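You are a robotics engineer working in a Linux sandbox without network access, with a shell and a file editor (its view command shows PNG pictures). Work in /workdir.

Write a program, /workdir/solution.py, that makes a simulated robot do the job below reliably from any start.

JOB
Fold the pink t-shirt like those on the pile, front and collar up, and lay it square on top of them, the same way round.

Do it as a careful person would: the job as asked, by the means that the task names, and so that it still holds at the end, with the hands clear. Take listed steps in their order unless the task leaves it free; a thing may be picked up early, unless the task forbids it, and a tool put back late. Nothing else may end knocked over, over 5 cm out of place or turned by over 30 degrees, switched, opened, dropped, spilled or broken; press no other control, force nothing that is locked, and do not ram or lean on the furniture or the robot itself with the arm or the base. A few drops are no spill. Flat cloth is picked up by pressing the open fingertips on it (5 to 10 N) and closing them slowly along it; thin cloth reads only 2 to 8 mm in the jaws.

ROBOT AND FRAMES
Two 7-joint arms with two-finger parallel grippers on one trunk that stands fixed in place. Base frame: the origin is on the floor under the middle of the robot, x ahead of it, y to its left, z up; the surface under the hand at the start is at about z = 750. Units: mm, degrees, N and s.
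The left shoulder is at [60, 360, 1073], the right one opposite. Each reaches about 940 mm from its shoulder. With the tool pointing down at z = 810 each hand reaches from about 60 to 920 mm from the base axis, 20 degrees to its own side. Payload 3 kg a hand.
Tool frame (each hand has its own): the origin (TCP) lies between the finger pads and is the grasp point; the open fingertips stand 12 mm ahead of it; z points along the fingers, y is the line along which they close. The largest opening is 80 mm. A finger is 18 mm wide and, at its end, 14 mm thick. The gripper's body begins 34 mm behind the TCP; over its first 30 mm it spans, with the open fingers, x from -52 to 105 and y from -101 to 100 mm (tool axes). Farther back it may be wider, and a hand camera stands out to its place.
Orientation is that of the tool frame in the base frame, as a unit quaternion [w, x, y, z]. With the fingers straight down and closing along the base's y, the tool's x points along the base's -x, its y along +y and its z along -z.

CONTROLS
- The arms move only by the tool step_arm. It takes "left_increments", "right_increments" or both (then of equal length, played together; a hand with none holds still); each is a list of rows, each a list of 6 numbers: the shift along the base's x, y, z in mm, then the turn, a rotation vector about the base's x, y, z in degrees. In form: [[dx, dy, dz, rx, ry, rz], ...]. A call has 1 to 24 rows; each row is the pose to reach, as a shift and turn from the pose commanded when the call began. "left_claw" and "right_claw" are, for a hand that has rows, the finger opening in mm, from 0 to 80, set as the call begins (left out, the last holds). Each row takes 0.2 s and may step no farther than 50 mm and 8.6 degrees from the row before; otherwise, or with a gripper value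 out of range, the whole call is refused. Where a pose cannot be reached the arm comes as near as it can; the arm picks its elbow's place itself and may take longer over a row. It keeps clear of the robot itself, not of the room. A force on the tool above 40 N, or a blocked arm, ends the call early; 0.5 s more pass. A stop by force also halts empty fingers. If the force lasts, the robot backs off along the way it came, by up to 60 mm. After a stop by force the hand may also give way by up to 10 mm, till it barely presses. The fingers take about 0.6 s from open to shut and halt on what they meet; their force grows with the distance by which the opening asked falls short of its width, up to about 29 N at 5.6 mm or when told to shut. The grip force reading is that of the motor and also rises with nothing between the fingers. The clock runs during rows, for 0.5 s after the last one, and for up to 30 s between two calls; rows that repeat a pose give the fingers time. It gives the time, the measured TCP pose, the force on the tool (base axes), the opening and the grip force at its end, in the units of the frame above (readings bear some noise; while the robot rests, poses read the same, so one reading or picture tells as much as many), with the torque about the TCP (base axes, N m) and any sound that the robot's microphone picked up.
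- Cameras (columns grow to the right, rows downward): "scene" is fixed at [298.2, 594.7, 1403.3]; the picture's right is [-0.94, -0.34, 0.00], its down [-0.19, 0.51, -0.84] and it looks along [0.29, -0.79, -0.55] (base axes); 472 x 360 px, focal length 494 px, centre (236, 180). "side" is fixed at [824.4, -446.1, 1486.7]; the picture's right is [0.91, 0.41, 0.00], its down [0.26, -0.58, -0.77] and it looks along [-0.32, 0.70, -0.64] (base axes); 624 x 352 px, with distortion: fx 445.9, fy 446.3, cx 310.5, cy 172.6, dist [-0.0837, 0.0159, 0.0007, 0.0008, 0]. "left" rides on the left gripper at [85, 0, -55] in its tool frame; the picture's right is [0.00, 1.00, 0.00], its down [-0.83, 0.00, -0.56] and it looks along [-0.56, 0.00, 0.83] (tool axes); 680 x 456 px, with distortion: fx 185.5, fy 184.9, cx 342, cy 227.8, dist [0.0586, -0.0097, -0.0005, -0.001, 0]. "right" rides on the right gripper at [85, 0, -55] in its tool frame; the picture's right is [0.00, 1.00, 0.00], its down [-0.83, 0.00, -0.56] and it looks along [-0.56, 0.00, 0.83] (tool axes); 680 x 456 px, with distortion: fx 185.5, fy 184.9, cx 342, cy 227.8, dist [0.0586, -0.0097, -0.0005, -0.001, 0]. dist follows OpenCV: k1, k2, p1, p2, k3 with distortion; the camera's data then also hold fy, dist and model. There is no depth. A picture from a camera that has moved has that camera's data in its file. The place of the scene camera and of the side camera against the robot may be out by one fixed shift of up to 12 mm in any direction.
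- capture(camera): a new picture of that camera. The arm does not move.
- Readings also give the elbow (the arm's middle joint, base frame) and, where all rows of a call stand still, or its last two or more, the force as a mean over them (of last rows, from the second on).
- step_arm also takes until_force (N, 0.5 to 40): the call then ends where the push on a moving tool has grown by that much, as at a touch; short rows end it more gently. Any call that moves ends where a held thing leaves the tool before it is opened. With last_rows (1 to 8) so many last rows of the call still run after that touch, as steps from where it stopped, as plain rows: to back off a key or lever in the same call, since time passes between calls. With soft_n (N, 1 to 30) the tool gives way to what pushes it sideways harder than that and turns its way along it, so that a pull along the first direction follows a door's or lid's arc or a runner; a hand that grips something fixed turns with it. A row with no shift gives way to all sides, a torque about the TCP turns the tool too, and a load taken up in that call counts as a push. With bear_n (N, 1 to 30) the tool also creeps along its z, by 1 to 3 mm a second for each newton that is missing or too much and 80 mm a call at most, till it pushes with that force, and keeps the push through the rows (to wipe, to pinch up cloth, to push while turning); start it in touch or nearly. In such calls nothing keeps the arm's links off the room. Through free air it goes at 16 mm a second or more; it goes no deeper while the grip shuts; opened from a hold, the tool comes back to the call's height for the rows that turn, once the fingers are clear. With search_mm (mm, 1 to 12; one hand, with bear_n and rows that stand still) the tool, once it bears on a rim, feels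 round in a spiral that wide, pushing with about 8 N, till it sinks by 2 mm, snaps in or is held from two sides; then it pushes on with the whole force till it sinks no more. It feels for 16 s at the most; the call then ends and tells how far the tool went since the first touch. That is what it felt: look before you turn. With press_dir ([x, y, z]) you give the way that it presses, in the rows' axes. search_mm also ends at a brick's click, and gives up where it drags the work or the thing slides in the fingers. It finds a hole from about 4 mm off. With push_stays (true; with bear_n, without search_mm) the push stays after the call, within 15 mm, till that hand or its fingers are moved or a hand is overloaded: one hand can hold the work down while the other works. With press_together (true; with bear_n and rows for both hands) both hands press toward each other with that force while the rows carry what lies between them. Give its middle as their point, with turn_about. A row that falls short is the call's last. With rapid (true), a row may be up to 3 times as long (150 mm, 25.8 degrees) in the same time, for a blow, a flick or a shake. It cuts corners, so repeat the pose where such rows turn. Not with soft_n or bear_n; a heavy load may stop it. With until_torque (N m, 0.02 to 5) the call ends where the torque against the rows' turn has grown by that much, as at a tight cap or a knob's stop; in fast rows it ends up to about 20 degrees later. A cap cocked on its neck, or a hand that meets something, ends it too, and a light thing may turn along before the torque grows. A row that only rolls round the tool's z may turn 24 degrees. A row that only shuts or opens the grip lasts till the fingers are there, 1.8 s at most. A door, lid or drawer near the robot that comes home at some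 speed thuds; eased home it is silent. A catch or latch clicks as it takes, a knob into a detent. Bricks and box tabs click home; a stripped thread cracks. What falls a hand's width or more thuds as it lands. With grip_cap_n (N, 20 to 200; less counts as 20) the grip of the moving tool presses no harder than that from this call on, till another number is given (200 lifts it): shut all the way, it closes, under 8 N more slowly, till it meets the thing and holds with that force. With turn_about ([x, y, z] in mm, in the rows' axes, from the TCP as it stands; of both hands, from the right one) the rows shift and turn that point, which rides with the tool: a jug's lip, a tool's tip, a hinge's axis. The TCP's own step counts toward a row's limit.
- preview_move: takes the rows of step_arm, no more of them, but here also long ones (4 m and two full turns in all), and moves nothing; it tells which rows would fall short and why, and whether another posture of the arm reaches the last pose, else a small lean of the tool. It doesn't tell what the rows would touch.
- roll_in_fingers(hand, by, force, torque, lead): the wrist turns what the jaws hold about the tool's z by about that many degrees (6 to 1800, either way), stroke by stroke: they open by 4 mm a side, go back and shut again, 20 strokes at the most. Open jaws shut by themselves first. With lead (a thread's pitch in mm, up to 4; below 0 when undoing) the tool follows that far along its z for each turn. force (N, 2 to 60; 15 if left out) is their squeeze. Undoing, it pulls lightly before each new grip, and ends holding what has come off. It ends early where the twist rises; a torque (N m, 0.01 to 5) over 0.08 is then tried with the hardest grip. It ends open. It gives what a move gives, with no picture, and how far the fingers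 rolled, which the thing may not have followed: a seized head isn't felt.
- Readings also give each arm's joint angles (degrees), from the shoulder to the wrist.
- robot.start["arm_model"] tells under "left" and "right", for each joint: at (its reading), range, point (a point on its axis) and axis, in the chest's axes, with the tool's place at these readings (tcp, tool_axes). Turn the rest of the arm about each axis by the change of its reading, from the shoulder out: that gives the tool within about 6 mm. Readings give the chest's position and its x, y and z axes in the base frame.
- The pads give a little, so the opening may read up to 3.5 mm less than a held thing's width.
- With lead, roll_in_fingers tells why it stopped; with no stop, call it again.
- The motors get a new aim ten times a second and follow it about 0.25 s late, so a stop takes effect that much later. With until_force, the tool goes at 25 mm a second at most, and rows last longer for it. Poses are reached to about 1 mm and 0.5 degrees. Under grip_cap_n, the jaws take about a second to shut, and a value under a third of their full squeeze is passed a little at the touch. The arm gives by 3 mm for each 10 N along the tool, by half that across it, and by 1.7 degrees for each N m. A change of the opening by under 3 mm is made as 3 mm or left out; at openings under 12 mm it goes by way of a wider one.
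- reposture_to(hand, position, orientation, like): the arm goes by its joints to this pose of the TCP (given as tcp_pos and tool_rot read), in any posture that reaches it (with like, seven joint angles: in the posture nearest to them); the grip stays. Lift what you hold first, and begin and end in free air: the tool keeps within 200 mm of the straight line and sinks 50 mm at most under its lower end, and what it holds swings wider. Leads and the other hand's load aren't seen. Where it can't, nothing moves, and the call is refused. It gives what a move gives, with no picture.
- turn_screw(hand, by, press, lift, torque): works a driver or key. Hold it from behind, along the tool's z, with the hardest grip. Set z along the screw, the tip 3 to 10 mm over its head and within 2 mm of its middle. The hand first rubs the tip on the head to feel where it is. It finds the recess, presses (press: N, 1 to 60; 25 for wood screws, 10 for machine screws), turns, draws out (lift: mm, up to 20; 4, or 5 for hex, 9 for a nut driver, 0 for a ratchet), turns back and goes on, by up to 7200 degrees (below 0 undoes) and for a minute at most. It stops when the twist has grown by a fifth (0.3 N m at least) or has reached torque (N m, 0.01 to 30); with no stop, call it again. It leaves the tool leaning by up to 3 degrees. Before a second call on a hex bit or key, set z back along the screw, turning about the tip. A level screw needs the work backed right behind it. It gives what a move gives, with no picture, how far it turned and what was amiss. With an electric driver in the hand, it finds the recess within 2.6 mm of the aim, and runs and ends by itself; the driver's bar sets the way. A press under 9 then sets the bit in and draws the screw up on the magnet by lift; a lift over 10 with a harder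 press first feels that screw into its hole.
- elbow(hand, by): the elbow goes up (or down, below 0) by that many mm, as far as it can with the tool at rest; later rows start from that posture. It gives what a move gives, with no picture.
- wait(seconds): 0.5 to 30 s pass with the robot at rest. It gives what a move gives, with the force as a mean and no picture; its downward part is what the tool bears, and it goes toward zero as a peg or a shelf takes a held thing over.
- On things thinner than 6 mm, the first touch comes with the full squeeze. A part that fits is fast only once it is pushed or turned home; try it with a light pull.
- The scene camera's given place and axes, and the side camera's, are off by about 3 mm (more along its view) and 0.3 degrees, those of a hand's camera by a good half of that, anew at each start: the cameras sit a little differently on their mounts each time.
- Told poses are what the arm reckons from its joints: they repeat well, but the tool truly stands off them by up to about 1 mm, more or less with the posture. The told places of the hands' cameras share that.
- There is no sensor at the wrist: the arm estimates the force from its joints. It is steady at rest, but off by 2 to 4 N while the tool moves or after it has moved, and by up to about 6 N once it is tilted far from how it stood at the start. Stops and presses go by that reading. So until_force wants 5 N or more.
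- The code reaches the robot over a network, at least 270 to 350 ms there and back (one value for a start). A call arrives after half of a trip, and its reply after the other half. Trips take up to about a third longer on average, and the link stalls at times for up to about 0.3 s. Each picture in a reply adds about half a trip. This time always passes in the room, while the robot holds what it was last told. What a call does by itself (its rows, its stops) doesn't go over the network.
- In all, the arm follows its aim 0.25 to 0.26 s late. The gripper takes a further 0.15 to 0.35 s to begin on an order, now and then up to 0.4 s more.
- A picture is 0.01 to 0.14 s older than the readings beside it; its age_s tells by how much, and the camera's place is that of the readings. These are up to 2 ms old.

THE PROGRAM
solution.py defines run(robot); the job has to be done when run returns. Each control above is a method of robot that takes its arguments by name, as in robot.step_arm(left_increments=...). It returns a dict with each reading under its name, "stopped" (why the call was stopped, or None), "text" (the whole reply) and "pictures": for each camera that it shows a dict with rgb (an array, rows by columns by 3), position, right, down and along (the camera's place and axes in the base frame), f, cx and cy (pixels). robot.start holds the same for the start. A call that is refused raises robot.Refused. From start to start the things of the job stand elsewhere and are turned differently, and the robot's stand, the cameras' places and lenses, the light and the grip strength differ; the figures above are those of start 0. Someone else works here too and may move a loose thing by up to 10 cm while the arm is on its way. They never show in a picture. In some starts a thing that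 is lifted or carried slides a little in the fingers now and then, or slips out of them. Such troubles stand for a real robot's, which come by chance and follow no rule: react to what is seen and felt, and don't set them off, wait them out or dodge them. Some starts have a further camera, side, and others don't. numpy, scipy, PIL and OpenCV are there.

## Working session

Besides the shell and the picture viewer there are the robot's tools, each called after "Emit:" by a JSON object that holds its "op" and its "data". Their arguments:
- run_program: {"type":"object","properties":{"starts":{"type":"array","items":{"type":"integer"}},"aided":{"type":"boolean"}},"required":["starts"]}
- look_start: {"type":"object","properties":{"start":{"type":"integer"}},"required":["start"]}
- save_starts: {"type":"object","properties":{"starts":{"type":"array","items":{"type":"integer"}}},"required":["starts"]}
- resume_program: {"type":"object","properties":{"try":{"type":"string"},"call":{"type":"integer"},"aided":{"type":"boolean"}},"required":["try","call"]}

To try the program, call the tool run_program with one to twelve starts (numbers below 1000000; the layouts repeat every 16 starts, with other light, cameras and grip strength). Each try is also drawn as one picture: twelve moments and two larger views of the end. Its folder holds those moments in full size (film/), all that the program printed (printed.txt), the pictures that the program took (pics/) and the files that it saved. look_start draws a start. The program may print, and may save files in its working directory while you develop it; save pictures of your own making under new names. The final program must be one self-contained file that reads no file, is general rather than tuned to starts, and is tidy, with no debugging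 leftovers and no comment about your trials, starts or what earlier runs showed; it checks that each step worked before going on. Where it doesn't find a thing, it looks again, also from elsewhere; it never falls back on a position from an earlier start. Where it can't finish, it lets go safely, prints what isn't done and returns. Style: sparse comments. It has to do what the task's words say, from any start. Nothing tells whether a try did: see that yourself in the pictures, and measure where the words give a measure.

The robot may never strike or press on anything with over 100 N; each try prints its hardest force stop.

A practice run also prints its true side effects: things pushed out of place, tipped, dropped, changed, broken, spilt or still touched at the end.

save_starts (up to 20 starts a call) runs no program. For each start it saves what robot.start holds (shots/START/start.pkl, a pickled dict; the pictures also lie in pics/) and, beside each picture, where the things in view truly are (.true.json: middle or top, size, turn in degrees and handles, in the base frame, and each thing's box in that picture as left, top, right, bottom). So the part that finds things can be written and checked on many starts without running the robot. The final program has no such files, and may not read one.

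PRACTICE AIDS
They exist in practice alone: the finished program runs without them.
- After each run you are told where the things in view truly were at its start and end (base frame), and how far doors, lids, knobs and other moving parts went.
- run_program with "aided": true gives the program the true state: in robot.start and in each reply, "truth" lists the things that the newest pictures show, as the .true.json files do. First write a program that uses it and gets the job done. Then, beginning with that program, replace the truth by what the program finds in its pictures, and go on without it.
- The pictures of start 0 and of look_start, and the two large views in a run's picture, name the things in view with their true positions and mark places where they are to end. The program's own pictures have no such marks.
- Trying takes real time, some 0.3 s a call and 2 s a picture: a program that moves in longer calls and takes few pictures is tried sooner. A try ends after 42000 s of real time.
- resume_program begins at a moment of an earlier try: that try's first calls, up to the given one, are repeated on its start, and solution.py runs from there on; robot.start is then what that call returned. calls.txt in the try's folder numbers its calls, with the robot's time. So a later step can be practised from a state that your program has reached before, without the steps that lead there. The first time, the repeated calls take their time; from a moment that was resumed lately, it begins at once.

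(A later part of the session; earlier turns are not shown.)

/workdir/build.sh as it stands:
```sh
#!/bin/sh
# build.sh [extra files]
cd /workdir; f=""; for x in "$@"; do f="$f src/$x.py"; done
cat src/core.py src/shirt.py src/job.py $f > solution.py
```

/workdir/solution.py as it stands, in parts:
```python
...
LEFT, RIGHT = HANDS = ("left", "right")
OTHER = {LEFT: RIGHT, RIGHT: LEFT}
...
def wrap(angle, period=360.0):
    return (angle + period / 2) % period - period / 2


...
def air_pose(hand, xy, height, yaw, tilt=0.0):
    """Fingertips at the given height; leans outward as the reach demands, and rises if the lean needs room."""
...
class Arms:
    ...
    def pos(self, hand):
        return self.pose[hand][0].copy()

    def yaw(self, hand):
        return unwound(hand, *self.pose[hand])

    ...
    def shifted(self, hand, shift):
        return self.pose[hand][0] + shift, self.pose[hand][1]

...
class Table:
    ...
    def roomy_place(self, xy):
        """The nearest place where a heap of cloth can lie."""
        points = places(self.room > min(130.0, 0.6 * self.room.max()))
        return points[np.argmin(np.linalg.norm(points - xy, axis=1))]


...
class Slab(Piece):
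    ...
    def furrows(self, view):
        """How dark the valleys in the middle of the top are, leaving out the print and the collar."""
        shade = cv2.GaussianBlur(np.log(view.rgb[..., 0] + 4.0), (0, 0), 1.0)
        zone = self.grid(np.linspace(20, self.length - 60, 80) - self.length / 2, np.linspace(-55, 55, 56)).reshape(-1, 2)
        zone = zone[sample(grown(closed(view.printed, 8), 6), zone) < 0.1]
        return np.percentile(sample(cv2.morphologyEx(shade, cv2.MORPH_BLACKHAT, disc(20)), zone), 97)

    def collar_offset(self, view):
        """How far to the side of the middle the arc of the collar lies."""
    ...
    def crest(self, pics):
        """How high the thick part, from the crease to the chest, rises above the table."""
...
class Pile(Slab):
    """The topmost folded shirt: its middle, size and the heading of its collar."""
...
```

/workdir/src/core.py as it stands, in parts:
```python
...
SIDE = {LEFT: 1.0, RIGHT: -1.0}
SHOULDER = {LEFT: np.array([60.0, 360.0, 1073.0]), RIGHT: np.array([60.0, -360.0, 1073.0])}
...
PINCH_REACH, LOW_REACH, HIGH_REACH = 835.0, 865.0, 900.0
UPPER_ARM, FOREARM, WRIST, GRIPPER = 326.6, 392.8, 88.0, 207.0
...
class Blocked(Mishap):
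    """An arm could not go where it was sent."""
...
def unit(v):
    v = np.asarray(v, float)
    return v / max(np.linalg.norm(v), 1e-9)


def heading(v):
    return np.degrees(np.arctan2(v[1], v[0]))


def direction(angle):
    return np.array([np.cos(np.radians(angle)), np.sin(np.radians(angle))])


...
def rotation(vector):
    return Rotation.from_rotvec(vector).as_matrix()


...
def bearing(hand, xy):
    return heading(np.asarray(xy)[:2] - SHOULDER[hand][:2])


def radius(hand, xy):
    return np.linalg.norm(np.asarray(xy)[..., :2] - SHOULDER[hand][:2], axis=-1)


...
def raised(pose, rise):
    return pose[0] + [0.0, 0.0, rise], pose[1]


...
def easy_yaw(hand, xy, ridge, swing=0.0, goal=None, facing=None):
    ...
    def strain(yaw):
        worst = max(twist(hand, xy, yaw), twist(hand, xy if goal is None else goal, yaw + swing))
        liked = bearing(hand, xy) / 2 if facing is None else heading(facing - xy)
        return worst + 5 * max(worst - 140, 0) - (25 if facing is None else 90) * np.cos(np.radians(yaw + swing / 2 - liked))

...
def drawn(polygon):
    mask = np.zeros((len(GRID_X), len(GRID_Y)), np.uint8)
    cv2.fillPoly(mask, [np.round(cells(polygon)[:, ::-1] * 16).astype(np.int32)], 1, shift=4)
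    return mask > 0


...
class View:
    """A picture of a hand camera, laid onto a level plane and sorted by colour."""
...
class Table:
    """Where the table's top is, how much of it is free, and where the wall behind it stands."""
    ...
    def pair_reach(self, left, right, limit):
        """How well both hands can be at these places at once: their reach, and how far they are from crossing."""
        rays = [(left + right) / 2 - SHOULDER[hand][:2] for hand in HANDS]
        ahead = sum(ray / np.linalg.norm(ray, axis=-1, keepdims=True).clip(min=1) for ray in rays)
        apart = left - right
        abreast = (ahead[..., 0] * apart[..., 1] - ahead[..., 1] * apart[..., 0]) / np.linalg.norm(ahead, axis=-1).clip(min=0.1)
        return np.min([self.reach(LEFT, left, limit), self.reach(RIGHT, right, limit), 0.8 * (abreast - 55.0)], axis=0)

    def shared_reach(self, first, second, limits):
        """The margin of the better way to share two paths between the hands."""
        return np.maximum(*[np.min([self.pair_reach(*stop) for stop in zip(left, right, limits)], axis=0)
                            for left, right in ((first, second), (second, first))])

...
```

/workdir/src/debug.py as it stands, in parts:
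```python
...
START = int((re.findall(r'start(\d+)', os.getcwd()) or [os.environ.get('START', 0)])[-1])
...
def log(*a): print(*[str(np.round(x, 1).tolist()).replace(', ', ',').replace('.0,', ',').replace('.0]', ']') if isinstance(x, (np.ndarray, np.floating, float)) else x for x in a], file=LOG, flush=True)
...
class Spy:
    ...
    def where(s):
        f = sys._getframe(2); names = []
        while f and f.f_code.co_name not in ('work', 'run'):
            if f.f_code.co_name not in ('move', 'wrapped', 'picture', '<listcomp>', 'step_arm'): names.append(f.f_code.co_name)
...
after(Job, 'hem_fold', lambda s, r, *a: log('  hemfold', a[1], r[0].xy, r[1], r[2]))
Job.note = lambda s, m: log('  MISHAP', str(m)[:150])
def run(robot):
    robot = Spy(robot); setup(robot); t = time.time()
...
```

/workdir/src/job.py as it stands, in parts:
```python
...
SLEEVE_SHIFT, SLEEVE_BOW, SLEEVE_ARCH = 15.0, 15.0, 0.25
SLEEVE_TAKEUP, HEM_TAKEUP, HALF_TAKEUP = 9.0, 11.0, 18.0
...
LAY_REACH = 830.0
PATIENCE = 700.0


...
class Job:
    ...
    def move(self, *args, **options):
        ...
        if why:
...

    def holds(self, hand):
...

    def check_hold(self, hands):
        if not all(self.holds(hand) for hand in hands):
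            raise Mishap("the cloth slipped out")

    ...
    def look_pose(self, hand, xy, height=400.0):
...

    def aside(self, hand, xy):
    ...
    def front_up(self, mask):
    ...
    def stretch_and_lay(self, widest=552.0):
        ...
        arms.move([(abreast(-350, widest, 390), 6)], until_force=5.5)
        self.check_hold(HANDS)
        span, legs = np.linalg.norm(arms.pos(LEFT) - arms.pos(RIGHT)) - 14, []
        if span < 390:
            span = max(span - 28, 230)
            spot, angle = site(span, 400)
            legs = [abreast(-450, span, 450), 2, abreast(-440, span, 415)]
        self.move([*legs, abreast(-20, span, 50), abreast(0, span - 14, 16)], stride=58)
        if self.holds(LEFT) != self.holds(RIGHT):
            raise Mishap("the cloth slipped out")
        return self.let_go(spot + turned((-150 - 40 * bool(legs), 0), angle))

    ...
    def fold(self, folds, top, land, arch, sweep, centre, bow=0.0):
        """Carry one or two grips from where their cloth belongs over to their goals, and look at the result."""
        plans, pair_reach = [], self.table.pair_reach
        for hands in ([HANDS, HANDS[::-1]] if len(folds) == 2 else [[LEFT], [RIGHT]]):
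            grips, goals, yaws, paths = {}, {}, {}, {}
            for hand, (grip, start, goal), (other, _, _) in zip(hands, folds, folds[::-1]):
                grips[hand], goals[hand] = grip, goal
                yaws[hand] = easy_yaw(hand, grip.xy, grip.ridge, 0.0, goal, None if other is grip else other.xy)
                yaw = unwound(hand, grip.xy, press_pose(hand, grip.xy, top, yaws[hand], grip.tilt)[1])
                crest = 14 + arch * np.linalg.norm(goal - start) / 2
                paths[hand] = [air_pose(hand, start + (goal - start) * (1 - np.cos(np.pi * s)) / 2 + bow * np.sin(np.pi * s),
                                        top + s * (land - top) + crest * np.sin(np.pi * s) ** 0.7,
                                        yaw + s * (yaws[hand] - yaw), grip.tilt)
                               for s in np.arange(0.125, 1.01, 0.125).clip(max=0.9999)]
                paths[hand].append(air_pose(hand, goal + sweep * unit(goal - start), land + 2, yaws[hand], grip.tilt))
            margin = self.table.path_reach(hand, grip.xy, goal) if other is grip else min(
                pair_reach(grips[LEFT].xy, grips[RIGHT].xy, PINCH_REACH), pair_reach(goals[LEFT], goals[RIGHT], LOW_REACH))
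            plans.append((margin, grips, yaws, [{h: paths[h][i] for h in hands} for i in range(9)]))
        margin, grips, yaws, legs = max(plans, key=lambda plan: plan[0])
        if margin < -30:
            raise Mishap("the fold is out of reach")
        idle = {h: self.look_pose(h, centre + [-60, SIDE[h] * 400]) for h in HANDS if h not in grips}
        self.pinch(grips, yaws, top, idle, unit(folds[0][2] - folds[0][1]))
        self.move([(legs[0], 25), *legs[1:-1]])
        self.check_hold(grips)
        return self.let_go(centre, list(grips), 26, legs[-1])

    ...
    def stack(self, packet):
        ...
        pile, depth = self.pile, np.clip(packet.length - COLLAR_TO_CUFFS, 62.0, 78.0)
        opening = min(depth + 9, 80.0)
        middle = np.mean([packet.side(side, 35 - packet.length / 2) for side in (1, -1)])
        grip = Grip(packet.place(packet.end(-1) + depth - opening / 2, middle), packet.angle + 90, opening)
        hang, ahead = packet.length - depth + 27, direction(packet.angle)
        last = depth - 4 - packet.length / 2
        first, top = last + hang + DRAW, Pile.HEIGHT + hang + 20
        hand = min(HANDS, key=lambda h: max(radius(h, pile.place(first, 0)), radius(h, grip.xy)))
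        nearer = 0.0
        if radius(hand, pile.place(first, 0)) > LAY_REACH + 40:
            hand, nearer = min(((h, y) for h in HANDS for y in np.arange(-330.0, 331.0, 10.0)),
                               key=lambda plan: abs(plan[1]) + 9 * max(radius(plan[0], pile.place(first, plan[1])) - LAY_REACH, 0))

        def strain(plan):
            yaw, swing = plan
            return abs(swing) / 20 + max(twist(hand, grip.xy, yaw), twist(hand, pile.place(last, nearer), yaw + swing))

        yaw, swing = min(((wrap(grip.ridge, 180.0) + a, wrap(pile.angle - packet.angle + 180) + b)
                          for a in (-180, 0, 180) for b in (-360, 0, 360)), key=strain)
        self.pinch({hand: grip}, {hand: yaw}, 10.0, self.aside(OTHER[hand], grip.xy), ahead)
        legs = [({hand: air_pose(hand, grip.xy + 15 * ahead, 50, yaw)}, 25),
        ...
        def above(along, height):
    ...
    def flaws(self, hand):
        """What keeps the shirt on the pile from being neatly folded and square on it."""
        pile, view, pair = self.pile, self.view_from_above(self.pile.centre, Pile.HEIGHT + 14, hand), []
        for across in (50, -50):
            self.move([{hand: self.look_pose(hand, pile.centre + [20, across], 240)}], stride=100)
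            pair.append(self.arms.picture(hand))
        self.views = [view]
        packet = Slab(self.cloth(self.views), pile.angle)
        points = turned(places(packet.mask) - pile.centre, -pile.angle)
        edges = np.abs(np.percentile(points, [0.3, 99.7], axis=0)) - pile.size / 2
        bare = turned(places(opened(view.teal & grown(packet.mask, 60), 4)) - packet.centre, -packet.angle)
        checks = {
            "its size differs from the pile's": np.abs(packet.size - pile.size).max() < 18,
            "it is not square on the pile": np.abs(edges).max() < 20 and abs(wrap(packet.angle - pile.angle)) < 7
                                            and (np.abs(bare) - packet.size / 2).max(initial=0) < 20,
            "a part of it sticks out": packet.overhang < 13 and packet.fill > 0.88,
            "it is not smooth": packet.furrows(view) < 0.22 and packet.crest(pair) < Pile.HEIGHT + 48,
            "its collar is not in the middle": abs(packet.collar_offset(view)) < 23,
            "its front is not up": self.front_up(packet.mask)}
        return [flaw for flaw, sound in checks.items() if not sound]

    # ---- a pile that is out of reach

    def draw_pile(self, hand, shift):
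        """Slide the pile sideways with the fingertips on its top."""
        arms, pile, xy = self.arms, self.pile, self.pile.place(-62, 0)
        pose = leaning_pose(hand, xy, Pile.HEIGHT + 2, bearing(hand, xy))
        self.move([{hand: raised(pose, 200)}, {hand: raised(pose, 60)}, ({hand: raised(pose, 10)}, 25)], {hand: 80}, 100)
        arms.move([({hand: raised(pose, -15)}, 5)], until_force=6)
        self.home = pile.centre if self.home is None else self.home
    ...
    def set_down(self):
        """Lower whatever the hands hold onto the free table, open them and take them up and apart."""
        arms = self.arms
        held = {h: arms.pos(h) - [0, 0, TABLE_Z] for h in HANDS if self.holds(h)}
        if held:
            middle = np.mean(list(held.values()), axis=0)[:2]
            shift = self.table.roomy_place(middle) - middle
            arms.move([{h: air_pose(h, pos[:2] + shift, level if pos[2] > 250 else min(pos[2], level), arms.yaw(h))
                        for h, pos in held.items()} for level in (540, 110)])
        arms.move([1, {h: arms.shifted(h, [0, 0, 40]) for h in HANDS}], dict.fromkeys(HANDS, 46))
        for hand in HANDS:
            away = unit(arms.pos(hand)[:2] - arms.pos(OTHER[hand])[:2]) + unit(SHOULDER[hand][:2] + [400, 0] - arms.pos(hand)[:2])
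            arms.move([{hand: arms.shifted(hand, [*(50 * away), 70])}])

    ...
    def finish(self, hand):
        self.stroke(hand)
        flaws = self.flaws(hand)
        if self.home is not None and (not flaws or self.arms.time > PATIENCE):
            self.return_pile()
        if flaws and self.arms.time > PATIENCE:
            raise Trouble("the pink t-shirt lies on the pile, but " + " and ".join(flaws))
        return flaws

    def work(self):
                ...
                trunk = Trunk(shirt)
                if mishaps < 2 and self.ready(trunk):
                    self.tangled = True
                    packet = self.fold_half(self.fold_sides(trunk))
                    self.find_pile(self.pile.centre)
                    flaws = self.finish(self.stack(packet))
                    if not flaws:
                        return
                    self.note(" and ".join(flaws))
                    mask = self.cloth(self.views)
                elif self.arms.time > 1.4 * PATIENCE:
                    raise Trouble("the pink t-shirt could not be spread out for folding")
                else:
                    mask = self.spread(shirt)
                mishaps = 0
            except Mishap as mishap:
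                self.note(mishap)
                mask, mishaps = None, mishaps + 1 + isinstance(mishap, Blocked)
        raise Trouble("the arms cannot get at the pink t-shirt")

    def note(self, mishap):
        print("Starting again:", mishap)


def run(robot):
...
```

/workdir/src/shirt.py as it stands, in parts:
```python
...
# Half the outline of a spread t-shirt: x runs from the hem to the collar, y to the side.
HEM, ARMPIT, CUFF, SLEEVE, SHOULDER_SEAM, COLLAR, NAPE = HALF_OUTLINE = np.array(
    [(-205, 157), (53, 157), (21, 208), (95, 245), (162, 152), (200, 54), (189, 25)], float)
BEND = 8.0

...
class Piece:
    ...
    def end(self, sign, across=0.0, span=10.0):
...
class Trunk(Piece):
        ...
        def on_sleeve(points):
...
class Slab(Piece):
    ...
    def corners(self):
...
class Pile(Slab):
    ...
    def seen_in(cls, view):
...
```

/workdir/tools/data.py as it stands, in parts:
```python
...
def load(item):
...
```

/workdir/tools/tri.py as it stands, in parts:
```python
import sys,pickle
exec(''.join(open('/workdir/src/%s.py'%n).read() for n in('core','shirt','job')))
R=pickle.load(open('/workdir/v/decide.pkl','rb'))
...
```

```bash
cd /workdir && python - <<'EOF'
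j=open('/workdir/src/job.py').read()
def sub(s,a,b,n=1):
    assert s.count(a)==n,(a,s.count(a)); return s.replace(a,b)
a=j.index("        arms = self.arms\n        held = "); b=j.index("        arms.move([1, {h: arms.shifted(h, [0, 0, 40])")
j=j[:a]+'''        arms, holders = self.arms, self.holders()
        if holders:
            middle = np.mean([arms.pos(h)[:2] for h in holders], axis=0)
            place = self.table.roomy_place(middle)
            goals = {h: (arms.pos(h)[:2] + place - middle, arms.yaw(h)) for h in holders}
            for height in (520, 110):
                arms.move([{**self.aside(OTHER[holders[0]], place),
                            **{h: air_pose(h, xy, height, yaw) for h, (xy, yaw) in goals.items()}}])
'''+j[b:]
j=sub(j,'''        arms = self.arms
        holders = [h for h in HANDS if self.holds(h)]
''','''        arms, holders = self.arms, self.holders()
''')
j=sub(j,'''    def check_hold(self, hands):''','''    def holders(self):
        return [hand for hand in HANDS if self.holds(hand)]

    def check_hold(self, hands):''')
j=sub(j,"        if self.holds(LEFT) != self.holds(RIGHT):","        if len(self.holders()) == 1:")
a=j.index("        checks = {"); b=j.index("    # ---- a pile that is out of reach")
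j=j[:a]+'''        uncovered = (np.abs(bare) - packet.size / 2).max(initial=0)
        shares_of_limit = {
            "its size differs from the pile's": np.abs(packet.size - pile.size).max() / 24,
            "it is not square on the pile": max(np.abs(edges).max() / 25, uncovered / 25,
                                                abs(wrap(packet.angle - pile.angle)) / 9),
            "a part of it sticks out": max(packet.overhang / 15, (1 - packet.fill) / 0.14),
            "it is not smooth": max(packet.furrows(view) / 0.2, (packet.crest(pair) - Pile.HEIGHT) / 58),
            "its collar is not in the middle": abs(packet.collar_offset(view)) / 28,
            "its front is not up": 1 - self.front_up(packet.mask)}
        allowed = 0.82 if self.arms.time < FUSSY_UNTIL else 0.96
        return [flaw for flaw, share in shares_of_limit.items() if share > allowed]

'''+j[b:]
j=sub(j,"PATIENCE = 700.0\n","FUSSY_UNTIL, REFOLD_UNTIL, SPREAD_UNTIL = 340.0, 520.0, 700.0\n")
j=sub(j,"self.arms.time > 1.4 * PATIENCE","self.arms.time > SPREAD_UNTIL")
j=sub(j,"self.arms.time > PATIENCE","self.arms.time > REFOLD_UNTIL",2)
j=sub(j,'''                    self.note(" and ".join(flaws))''','''                    print("Folding again:", " and ".join(flaws))''')
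j=sub(j,'''                self.note(mishap)
''','''                print("Starting again:", mishap)
''')
j=sub(j,'''
    def note(self, mishap):
        print("Starting again:", mishap)
''','')
open('/workdir/src/job.py','w').write(j)
d=open('/workdir/src/debug.py').read()
d=sub(d,"Job.note = lambda s, m: log('  MISHAP', str(m)[:150])\n","import builtins\ndef print(*a, **k):\n    if a and str(a[0]).endswith('again:'): log('  MISHAP', str(a[1])[:150])\n    else: builtins.print(*a, **k)\n")
open('/workdir/src/debug.py','w').write(d)
EOF
./build.sh && wc -l solution.py && python - <<'EOF'
import ast,re,collections
s=open('/workdir/solution.py').read(); t=ast.parse(s)
cnt=collections.Counter(re.findall(r'[A-Za-z_]\w*',s))
defs=[n.name for n in ast.walk(t) if isinstance(n,(ast.FunctionDef,ast.ClassDef))]+[n.id for n in ast.walk(t) if isinstance(n,ast.Name) and isinstance(n.ctx,ast.Store)]+[n.attr for n in ast.walk(t) if isinstance(n,ast.Attribute) and isinstance(n.ctx,ast.Store)]
print('unused',{d for d in defs if cnt[d]<2})
for f in ast.walk(t):
    if isinstance(f,ast.FunctionDef):
        st={n.id for n in ast.walk(f) if isinstance(n,ast.Name) and isinstance(n.ctx,ast.Store)}|{a.arg for a in f.args.args}; ld={n.id for n in ast.walk(f) if isinstance(n,ast.Name) and isinstance(n.ctx,ast.Load)}
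        if st-ld-{'_','self','cls'}: print(f.name,st-ld-{'_','self'})
print([(i+1,len(l)) for i,l in enumerate(s.split('\n')) if len(l)>125])
EOF
```

```text
1373 solution.py
unused {'ARMPIT', 'run', 'NAPE'}
[(105, 126), (353, 129), (356, 128), (469, 128), (855, 128), (920, 134), (943, 128), (1013, 131), (1020, 129), (1036, 135), (1088, 126), (1136, 131), (1195, 131), (1207, 135), (1210, 130), (1217, 130), (1219, 132), (1226, 134), (1275, 133), (1305, 130)]
```

```bash
cd /workdir && awk 'length>120 {print FILENAME":"FNR": "$0}' src/core.py src/shirt.py src/job.py
```

```text
src/core.py:105:     elbow = SHOULDER[hand] + along * ahead + np.sqrt(max(UPPER_ARM ** 2 - along ** 2, 0)) * unit([0, 0, 1] - ahead[2] * ahead)
src/core.py:167:         return worst + 5 * max(worst - 140, 0) - (25 if facing is None else 90) * np.cos(np.radians(yaw + swing / 2 - liked))
src/core.py:353:             count = int(np.ceil(max(max(np.linalg.norm(shift[h]) / step, np.linalg.norm(now[h][1] @ spin[h] + tip[h]) / swing, 1)
src/core.py:356:                 rows.append({h: (now[h][0] + share * shift[h], rotation(share * tip[h]) @ now[h][1] @ rotation(share * spin[h]))
src/core.py:469:         abreast = (ahead[..., 0] * apart[..., 1] - ahead[..., 1] * apart[..., 0]) / np.linalg.norm(ahead, axis=-1).clip(min=0.1)
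src/shirt.py:158:             return np.concatenate([np.where(on_sleeve(local), seen.clip(max=0), seen), rim.clip(max=0), (v[3:] - 1) * 100])
src/shirt.py:217:         zone = self.grid(np.linspace(20, self.length - 60, 80) - self.length / 2, np.linspace(-55, 55, 56)).reshape(-1, 2)
src/job.py:72:         return air_pose(hand, SHOULDER[hand][:2] + unit(out) * np.clip(np.linalg.norm(out), 430, 740), height, 0.0, -12.0)
src/job.py:115:         self.move([*[self.aside(OTHER[hand], xy)] * bool(crowded), {hand: self.look_pose(hand, xy + [50, 0], 330)}], stride=130)
src/job.py:175:         scores = points @ direction(SIDE[hand] * 90 + 70 * self.tries) + 4 * self.table.reach(hand, points, 790).clip(max=0)
src/job.py:180:             self.move([({hand: self.arms.shifted(hand, [0, 0, 100])}, 30), {hand: air_pose(hand, grip.xy, 450, self.arms.yaw(hand))}])
src/job.py:190:         """Hang the shirt from one hand, trail it out on the table and pinch its end with the other, if it is long enough."""
src/job.py:203:         trail = [({holder: air_pose(holder, spot + ahead * way, height, yaw)}, 62) for ahead, height in ((60, 495), (300, 395))]
src/job.py:271:             for path in ([place(85, side * 222), place(75, -side * 55)], [place(-195, side * 140), place(-195, side * 40)]):
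src/job.py:273:         return margins + [table.shared_reach(*[[place(-195, y), place(180, y)] for y in (80, -80)], (PINCH_REACH - 10, LOW_REACH))]
src/job.py:280:         grips = {h: Grip(corners[h] - SIDE[h] * from_side * across + from_end * inward, heading(across), opening) for h in HANDS}
src/job.py:296:             return all(slack(h, *pose) > 5 and table.to_wall(pose[0][:2]) > HAND_RADIUS - 5 for h, pose in abreast(ahead, 410).items())
src/job.py:348:         rated = [(pointed + 30 * sum(np.linalg.norm(tip - other) < 130 for other, _ in found), tip) for tip, pointed in found]
src/job.py:372:                 paths[hand] = [air_pose(hand, start + (goal - start) * (1 - np.cos(np.pi * s)) / 2 + bow * np.sin(np.pi * s),
src/job.py:378:                 pair_reach(grips[LEFT].xy, grips[RIGHT].xy, PINCH_REACH), pair_reach(goals[LEFT], goals[RIGHT], LOW_REACH))
src/job.py:396:         return grip, trunk.place(along, side * out), trunk.place(along + SLEEVE_SHIFT, side * (2 * (crease + SLEEVE_TAKEUP) - out))
src/job.py:401:         return grip, grip.xy, trunk.place(hem[0] + from_end, side * (2 * (crease + HEM_TAKEUP) - side * hem[1] + from_side))
src/job.py:443:         """Lift the packet by its crease, cuffs included, and draw it onto the pile collar first, which turns it face up."""
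src/job.py:455:                                key=lambda plan: abs(plan[1]) + 9 * max(radius(plan[0], pile.place(first, plan[1])) - LAY_REACH, 0))
src/job.py:467:             self.move([*legs, {hand: air_pose(hand, pile.place(60, nearer + SIDE[hand] * 360), top + 20, yaw + swing / 2)}], stride=55)
src/job.py:470:             legs, swing, pile = [self.aside(OTHER[hand], self.pile.centre)], swing + wrap(self.pile.angle - pile.angle), self.pile
src/job.py:477:         self.move([7, above(first, top - 10), above(last + 30, Pile.HEIGHT + 34), (above(last, Pile.HEIGHT + 20), 15)], stride=36)
src/job.py:479:         self.move([1, (above(last - 20, Pile.HEIGHT + STROKE - 2), 12), (end, 18), ({hand: raised(end[hand], 60)}, 35)], {hand: 50})
src/job.py:486:         self.move([{hand: raised(start, 60)}, ({hand: start}, 30), ({hand: end}, 20), ({hand: raised(end, 60)}, 40)], {hand: 80}, 100)
src/job.py:517:         self.move([{hand: raised(pose, 200)}, {hand: raised(pose, 60)}, ({hand: raised(pose, 10)}, 25)], {hand: 80}, 100)
src/job.py:535:         self.move([self.aside(OTHER[hand], self.home), {hand: raised(poses[0], 220)}, {hand: raised(poses[0], 50)}], {hand: 80}, 100)
src/job.py:565:             away = unit(arms.pos(hand)[:2] - arms.pos(OTHER[hand])[:2]) + unit(SHOULDER[hand][:2] + [400, 0] - arms.pos(hand)[:2])
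```

```bash
cd /workdir && python - <<'EOF'
import ast
def sub(s,a,b,n=1):
    assert s.count(a)==n,(a,s.count(a)); return s.replace(a,b)
c=open('src/core.py').read(); s=open('src/shirt.py').read(); j=open('src/job.py').read()
c=sub(c,"    elbow = SHOULDER[hand] + along * ahead + np.sqrt(max(UPPER_ARM ** 2 - along ** 2, 0)) * unit([0, 0, 1] - ahead[2] * ahead)",
"    upward = unit([0, 0, 1] - ahead[2] * ahead)\n    elbow = SHOULDER[hand] + along * ahead + np.sqrt(max(UPPER_ARM ** 2 - along ** 2, 0)) * upward")
c=sub(c,"""        liked = bearing(hand, xy) / 2 if facing is None else heading(facing - xy)
        return worst + 5 * max(worst - 140, 0) - (25 if facing is None else 90) * np.cos""","""        liked, weight = (bearing(hand, xy) / 2, 25) if facing is None else (heading(facing - xy), 90)
        return worst + 5 * max(worst - 140, 0) - weight * np.cos""")
c=sub(c,"""            count = int(np.ceil(max(max(np.linalg.norm(shift[h]) / step, np.linalg.norm(now[h][1] @ spin[h] + tip[h]) / swing, 1)
                                    for h in HANDS)))
""","""            count = int(np.ceil(max(max(np.linalg.norm(now[h][1] @ spin[h] + tip[h]) / swing,
                                        np.linalg.norm(shift[h]) / step, 1) for h in HANDS)))
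""")
c=sub(c,"""(now[h][0] + share * shift[h], rotation(share * tip[h]) @ now[h][1] @ rotation(share * spin[h]))
                             for h in HANDS})""","""(now[h][0] + share * shift[h],
                                 rotation(share * tip[h]) @ now[h][1] @ rotation(share * spin[h])) for h in HANDS})""")
c=sub(c,"""        apart = left - right
        abreast = (ahead[..., 0] * apart[..., 1] - ahead[..., 1] * apart[..., 0]) / np.linalg.norm(ahead, axis=-1).clip(min=0.1)
""","""        ahead, apart = ahead / np.linalg.norm(ahead, axis=-1, keepdims=True).clip(min=0.1), left - right
        abreast = ahead[..., 0] * apart[..., 1] - ahead[..., 1] * apart[..., 0]
""")
s=sub(s,"""            return np.concatenate([np.where(on_sleeve(local), seen.clip(max=0), seen), rim.clip(max=0), (v[3:] - 1) * 100])""",
"""            seen = np.where(on_sleeve(local), seen.clip(max=0), seen)
            return np.concatenate([seen, rim.clip(max=0), (v[3:] - 1) * 100])""")
s=sub(s,"""np.linspace(-55, 55, 56)).reshape(-1, 2)""","""np.linspace(-55, 55, 56))""")
s=sub(s,"HEM, ARMPIT, CUFF, SLEEVE, SHOULDER_SEAM, COLLAR, NAPE = HALF_OUTLINE = np.array(\n    [(-205, 157), (53, 157), (21, 208), (95, 245), (162, 152), (200, 54), (189, 25)], float)\n",
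"HEM, ARMPIT, CUFF, SLEEVE, SHOULDER_SEAM, COLLAR, NAPE = np.array(\n    [(-205, 157), (53, 157), (21, 208), (95, 245), (162, 152), (200, 54), (189, 25)], float)\nHALF_OUTLINE = np.array([HEM, ARMPIT, CUFF, SLEEVE, SHOULDER_SEAM, COLLAR, NAPE])\n")
def br(j,a,b,ind): return sub(j,a+' '+b,a+'\n'+' '*ind+b)
j=sub(j,"""        return air_pose(hand, SHOULDER[hand][:2] + unit(out) * np.clip(np.linalg.norm(out), 430, 740), height, 0.0, -12.0)""",
"""        out = unit(out) * np.clip(np.linalg.norm(out), 430, 740)
        return air_pose(hand, SHOULDER[hand][:2] + out, height, 0.0, -12.0)""")
j=br(j,"[self.aside(OTHER[hand], xy)] * bool(crowded),","{hand: self.look_pose(hand, xy + [50, 0], 330)}",19)
j=sub(j,"""        scores = points @ direction(SIDE[hand] * 90 + 70 * self.tries) + 4 * self.table""","""        favoured = direction(SIDE[hand] * 90 + 70 * self.tries)
        scores = points @ favoured + 4 * self.table""")
j=br(j,"({hand: self.arms.shifted(hand, [0, 0, 100])}, 30),","{hand: air_pose(hand, grip.xy, 450",23)
j=sub(j,"trail it out on the table and pinch its end with the other, if it is long enough.","trail it out and pinch its end with the other, if it is long enough.")
j=br(j,"height, yaw)}, 62)","for ahead, height in ((60",17)
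j=br(j,"place(75, -side * 55)],","[place(-195, side * 140)",25)
j=sub(j,"""        return margins + [table.shared_reach(*[[place(-195, y), place(180, y)] for y in (80, -80)], (PINCH_REACH - 10, LOW_REACH))]""",
"""        half_fold = [[place(-195, y), place(180, y)] for y in (80, -80)]
        return margins + [table.shared_reach(*half_fold, (PINCH_REACH - 10, LOW_REACH))]""")
j=br(j,"from_end * inward, heading(across), opening)","for h in HANDS}",17)
j=br(j,"HAND_RADIUS - 5","for h, pose in abreast",23)
j=br(j,"for other, _ in found), tip)","for tip, pointed in found]",17)
j=sub(j,"""                paths[hand] = [air_pose(hand, start + (goal - start) * (1 - np.cos(np.pi * s)) / 2 + bow * np.sin(np.pi * s),""",
"""                radial = (goal - start) / 2
                paths[hand] = [air_pose(hand, start + radial * (1 - np.cos(np.pi * s)) + bow * np.sin(np.pi * s),""")
j=sub(j,"""                crest = 14 + arch * np.linalg.norm(goal - start) / 2
                radial = (goal - start) / 2
""","""                halfway = (goal - start) / 2
                crest = 14 + arch * np.linalg.norm(halfway)
""").replace("start + radial *","start + halfway *")
j=br(j,"grips[RIGHT].xy, PINCH_REACH),","pair_reach(goals[LEFT]",16)
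j=sub(j,"""        return grip, trunk.place(along, side * out), trunk.place(along + SLEEVE_SHIFT, side * (2 * (crease + SLEEVE_TAKEUP) - out))""",
"""        goal = trunk.place(along + SLEEVE_SHIFT, side * (2 * (crease + SLEEVE_TAKEUP) - out))
        return grip, trunk.place(along, side * out), goal""")
j=sub(j,"""        return grip, grip.xy, trunk.place(hem[0] + from_end, side * (2 * (crease + HEM_TAKEUP) - side * hem[1] + from_side))""",
"""        goal = trunk.place(hem[0] + from_end, side * (2 * (crease + HEM_TAKEUP) - side * hem[1] + from_side))
        return grip, grip.xy, goal""")
j=sub(j,"Lift the packet by its crease, cuffs included, and draw it onto the pile collar first, which turns it face up.","Lift the packet by its crease and cuffs and draw it onto the pile collar first, which turns it face up.")
j=sub(j,"""        nearer = 0.0
        if radius(hand, pile.place(first, 0)) > LAY_REACH + 40:
            hand, nearer = min(((h, y) for h in HANDS for y in np.arange(-330.0, 331.0, 10.0)),
                               key=lambda plan: abs(plan[1]) + 9 * max(radius(plan[0], pile.place(first, plan[1])) - LAY_REACH, 0))
""","""        nearer = 0.0
        if radius(hand, pile.place(first, 0)) > LAY_REACH + 40:
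            _, hand, nearer = min((abs(y) + 9 * max(radius(h, pile.place(first, y)) - LAY_REACH, 0), h, y)
                                  for h in HANDS for y in np.arange(-330.0, 331.0, 10.0))
""")
j=sub(j,"""            self.move([*legs, {hand: air_pose(hand, pile.place(60, nearer + SIDE[hand] * 360), top + 20, yaw + swing / 2)}], stride=55)""",
"""            waiting = air_pose(hand, pile.place(60, nearer + SIDE[hand] * 360), top + 20, yaw + swing / 2)
            self.move([*legs, {hand: waiting}], stride=55)""")
j=sub(j,"""            legs, swing, pile = [self.aside(OTHER[hand], self.pile.centre)], swing + wrap(self.pile.angle - pile.angle), self.pile""",
"""            swing, pile = swing + wrap(self.pile.angle - pile.angle), self.pile
            legs = [self.aside(OTHER[hand], pile.centre)]""")
j=br(j,"above(last + 30, Pile.HEIGHT + 34),","(above(last, Pile.HEIGHT + 20), 15)",19)
j=br(j,"12), (end, 18),","({hand: raised(end[hand], 60)}",19)
j=br(j,"({hand: raised(end, 60)}, 40)],","{hand: 80}, 100)",18)
j=br(j,"({hand: raised(pose, 10)}, 25)],","{hand: 80}, 100)",18)
j=br(j,"{hand: raised(poses[0], 50)}],","{hand: 80}, 100)",18)
j=sub(j,"""            away = unit(arms.pos(hand)[:2] - arms.pos(OTHER[hand])[:2]) + unit(SHOULDER[hand][:2] + [400, 0] - arms.pos(hand)[:2])""",
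"""            here = arms.pos(hand)[:2]
            away = unit(here - arms.pos(OTHER[hand])[:2]) + unit(SHOULDER[hand][:2] + [400, 0] - here)""")
for n,t in(('core',c),('shirt',s),('job',j)): ast.parse(t); open('src/%s.py'%n,'w').write(t)
EOF
awk 'length>120 {print FILENAME":"FNR": "$0}' src/core.py src/shirt.py src/job.py; diff src/job_023.py src/job.py | grep -c '^[<>]'
cat > tools/reflaw.py <<'EOF'
# replays the inspection of a run through the current flaws()
import sys,re,glob,pickle
exec(''.join(open('/workdir/src/%s.py'%n).read() for n in('core','shirt','job')))
for d in sorted(glob.glob('/workdir/runs/%s_*'%sys.argv[1])):
    L=open(d+'/log.txt').read().split('\n'); ns=[]; prev=''; P=None
    for l in L:
        m=re.match(r'#(\d+) (\S+)',l)
        if m and m[2]=='cap':
            f=glob.glob(d+'/cap%03d_*.pkl'%int(m[1]))[0]
            if 'find_pile' in prev: P=f
            if 'flaws' in prev: ns.append(f)
        elif m: prev=m[2]
    if len(ns)<3: continue
    pics=[pickle.load(open(f,'rb'))[0] for f in ns[-3:]]
    j=Job.__new__(Job); j.pile=Pile.seen_in(View(pickle.load(open(P,'rb'))[0],Pile.RIM_HEIGHT)); j.table=Table.__new__(Table); j.table.top=drawn(j.pile.corners())
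    out=[]
    for t in(100,400):
        it=iter(pics); j.arms=type('A',(),dict(time=t,picture=lambda s,h:next(it)))(); j.move=lambda *a,**k:None
        j.view_from_above=lambda xy,h,hand:View(next(it),h); out.append(j.flaws(RIGHT))
    print(d[-3:],*out)
EOF
python tools/reflaw.py 023; python tools/reflaw.py 021
```

```text
196
176 [] []
178 ['it is not smooth'] []
179 [] []
181 [] []
183 [] []
186 [] []
187 ['it is not square on the pile'] ['it is not square on the pile']
189 [] []
190 ['it is not smooth'] []
191 [] []
160 ['it is not smooth', 'its collar is not in the middle'] ['its collar is not in the middle']
161 [] []
162 ['it is not square on the pile'] ['it is not square on the pile']
165 ["its size differs from the pile's", 'it is not square on the pile', 'its collar is not in the middle'] ["its size differs from the pile's", 'it is not square on the pile', 'its collar is not in the middle']
166 [] []
168 ['it is not square on the pile', 'it is not smooth'] ['it is not smooth']
169 [] []
173 [] []
175 [] []
```

```bash
cd /workdir && python tools/mc.py 1 > v/mc_new.txt 2>&1; cut -c1-150 v/mc_new.txt
```

```text
draw_pile<stack                        n 20 clear [200. 201. 248.] 148:92/4 [ 524.  434. 1009.] [691. 101. 897.] slack 16  near 445 
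fold<fold_half                         n 34 clear [62. 75. 95.] 157:28/13 [777.   7. 781.] [ 818. -126.  780.] slack 11  near 410 
fold<fold_sides                        n 68 clear [115. 128. 173.] 149:82/5 [ 557.  141. 1162.] [596. -30. 790.] slack 14  near 404 
lay_by_hem<spread                      n 86 clear [ 12.  52. 103.] 148:77/4 [ 464.  598. 1137.] [ 302.  365. 1137.] slack 12  near 288 
look<let_go                            n400 clear [ 75.  96. 149.] 148:84/4 [515. 509. 840.] [379. 274. 840.] slack 12  near 292 
pick_up<mapstar                        n 34 clear [132. 132. 149.] 186:38/10 [ 388. -281. 1162.] [ 426. -662.  838.] slack 12  near 428 
pinch<fold                             n102 clear [43. 88. 96.] 157:28/13 [781.   8. 767.] [ 821. -124.  766.] slack 7  near 399 
pinch<lay_by_corners                   n 61 clear [ 52.  84. 153.] 151:24/7 [ 603. -268.  764.] [ 813. -440.  762.] slack 7  near 352 
pinch<lay_by_hem                       n 43 clear [ 98. 115. 137.] 180:95/4 [854. 305. 763.] [687.  85. 762.] slack 7  near 461 
pinch<pick_up                          n194 clear [133. 151. 260.] 186:38/10 [ 388. -281. 1162.] [ 426. -662.  814.] slack 10  near 358 
pinch<stack                            n 34 clear [280. 280. 280.] 144:46/0 [ 510.  370. 1162.] [548. -10. 770.] slack 66  near 440 
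pinch<take_lowest_point                n318 clear [ 82. 129. 188.] 178:45/2 [ 581. -231.  762.] [ 814. -404.  892.] slack 7  near 380 
press<pinch                            n752 clear [ 43.  95. 150.] 157:28/13 [781.   8. 867.] [ 821. -124.  866.] slack 7  near 352 
push_pile<mapstar                      n 10 clear [234. 234. 243.] 148:92/4 [ 771.  153. 1092.] [ 726. -273. 1162.] slack 7  near 585 
stack<mapstar                          n107 clear [149. 177. 251.] 180:102/4 [658.  51. 894.] [ 708. -235. 1162.] slack 12  near 356 
stretch_and_lay<lay_by_corners         n183 clear [ 46.  70. 129.] 151:24/7 [ 603. -268.  824.] [ 813. -440.  822.] slack 12  near 346 
stretch_and_lay<open_out               n582 clear [ 49.  87. 137.] 148:32/4 [ 515.  533. 1152.] [ 379.  297. 1152.] slack 12  near 343 
stroke<mapstar                         n 34 clear [146. 146. 568.] 148:92/4 [654.  46. 894.] [ 708. -235. 1162.] slack 29  near 350 
take_lowest_point<open_out             n318 clear [ 54. 125. 147.] 178:45/2 [ 581. -231.  872.] [ 814. -404.  952.] slack 7  near 350 
view_from_above<find_pile              n 39 clear [194. 195. 197.] 148:92/4 [ 524.  434. 1009.] [690.  98. 912.] slack 13  near 445 
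view_from_above<mapstar                n 39 clear [147. 149. 409.] 148:92/4 [661.  52. 906.] [ 708. -235. 1162.] slack 12  near 411 

lay_by_hem<spread                      n 86 wall min 14 187:31/11 below0: 0  clamp max 3 187:31/11 n>10: 0
look<let_go                            n400 wall min 14 187:63/11 below0: 0  clamp max 0 187:74/11 n>10: 0
stretch_and_lay<lay_by_corners         n183 wall min 14 187:23/11 below0: 0  clamp max 2 187:23/11 n>10: 0
stretch_and_lay<open_out               n582 wall min 14 187:63/11 below0: 0  clamp max 3 187:63/11 n>10: 0
take_lowest_point<open_out             n318 wall min 29 184:24/8 below0: 0  clamp max 0 178:45/2 n>10: 0
```

```bash
cd /workdir && cat > src/var1.py <<'EOF'

def variant(): pass
EOF
cat > src/inject.py <<'EOF'

_setup = setup
def setup(spy):
    _setup(spy); spy.cap = 215 if START >= 16 else 175
    if START < 16: return
    old, seen = Job.check_hold, []
    def check_hold(s, hands):
        w = traceback.extract_stack()[-2].name; want = ['lay_by_hem', 'stretch_and_lay', 'stack'][START // 16 - 1]
        if w == want and not seen: seen.append(1); raise Blocked('injected')
        old(s, hands)
    Job.check_hold = check_hold
    cl = Job.cloth
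    def cloth(s, views):
        if 'recover' in [f.name for f in traceback.extract_stack()]: return drawn(s.table.roomy_place(s.spot) + [(90, 90), (90, -90), (-90, -90), (-90, 90)])
        return cl(s, views)
    Job.cloth = cloth
EOF
./build.sh debug var1 ghost inject && for n in 11 20 27 36 42 56; do (python tools/dry.py $n > v/dry$n.txt 2>&1 &) ; done; sleep 75; for n in 11 20 27 36 42 56; do echo $n $(tail -1 v/dry$n.txt); grep -E 'WHY|SLACK|MISHAP|Error' v/dry$n.txt | cut -c1-150; done
```

```text
11 done 112 13
20 done 202 19
  MISHAP injected
27 done 163 18
  MISHAP injected
36 cap 216 18
  MISHAP injected
  MISHAP it is not smooth
42 cap 216 21
  MISHAP injected
  MISHAP it is not smooth
56 cap 218 20
  MISHAP injected
```

```bash
cd /workdir && tail -5 solution.py && ls runs | tail -3
```

```text
    cl = Job.cloth
    def cloth(s, views):
        if 'recover' in [f.name for f in traceback.extract_stack()]: return drawn(s.table.roomy_place(s.spot) + [(90, 90), (90, -90), (-90, -90), (-90, 90)])
        return cl(s, views)
    Job.cloth = cloth
023_start189
023_start190
023_start191
```

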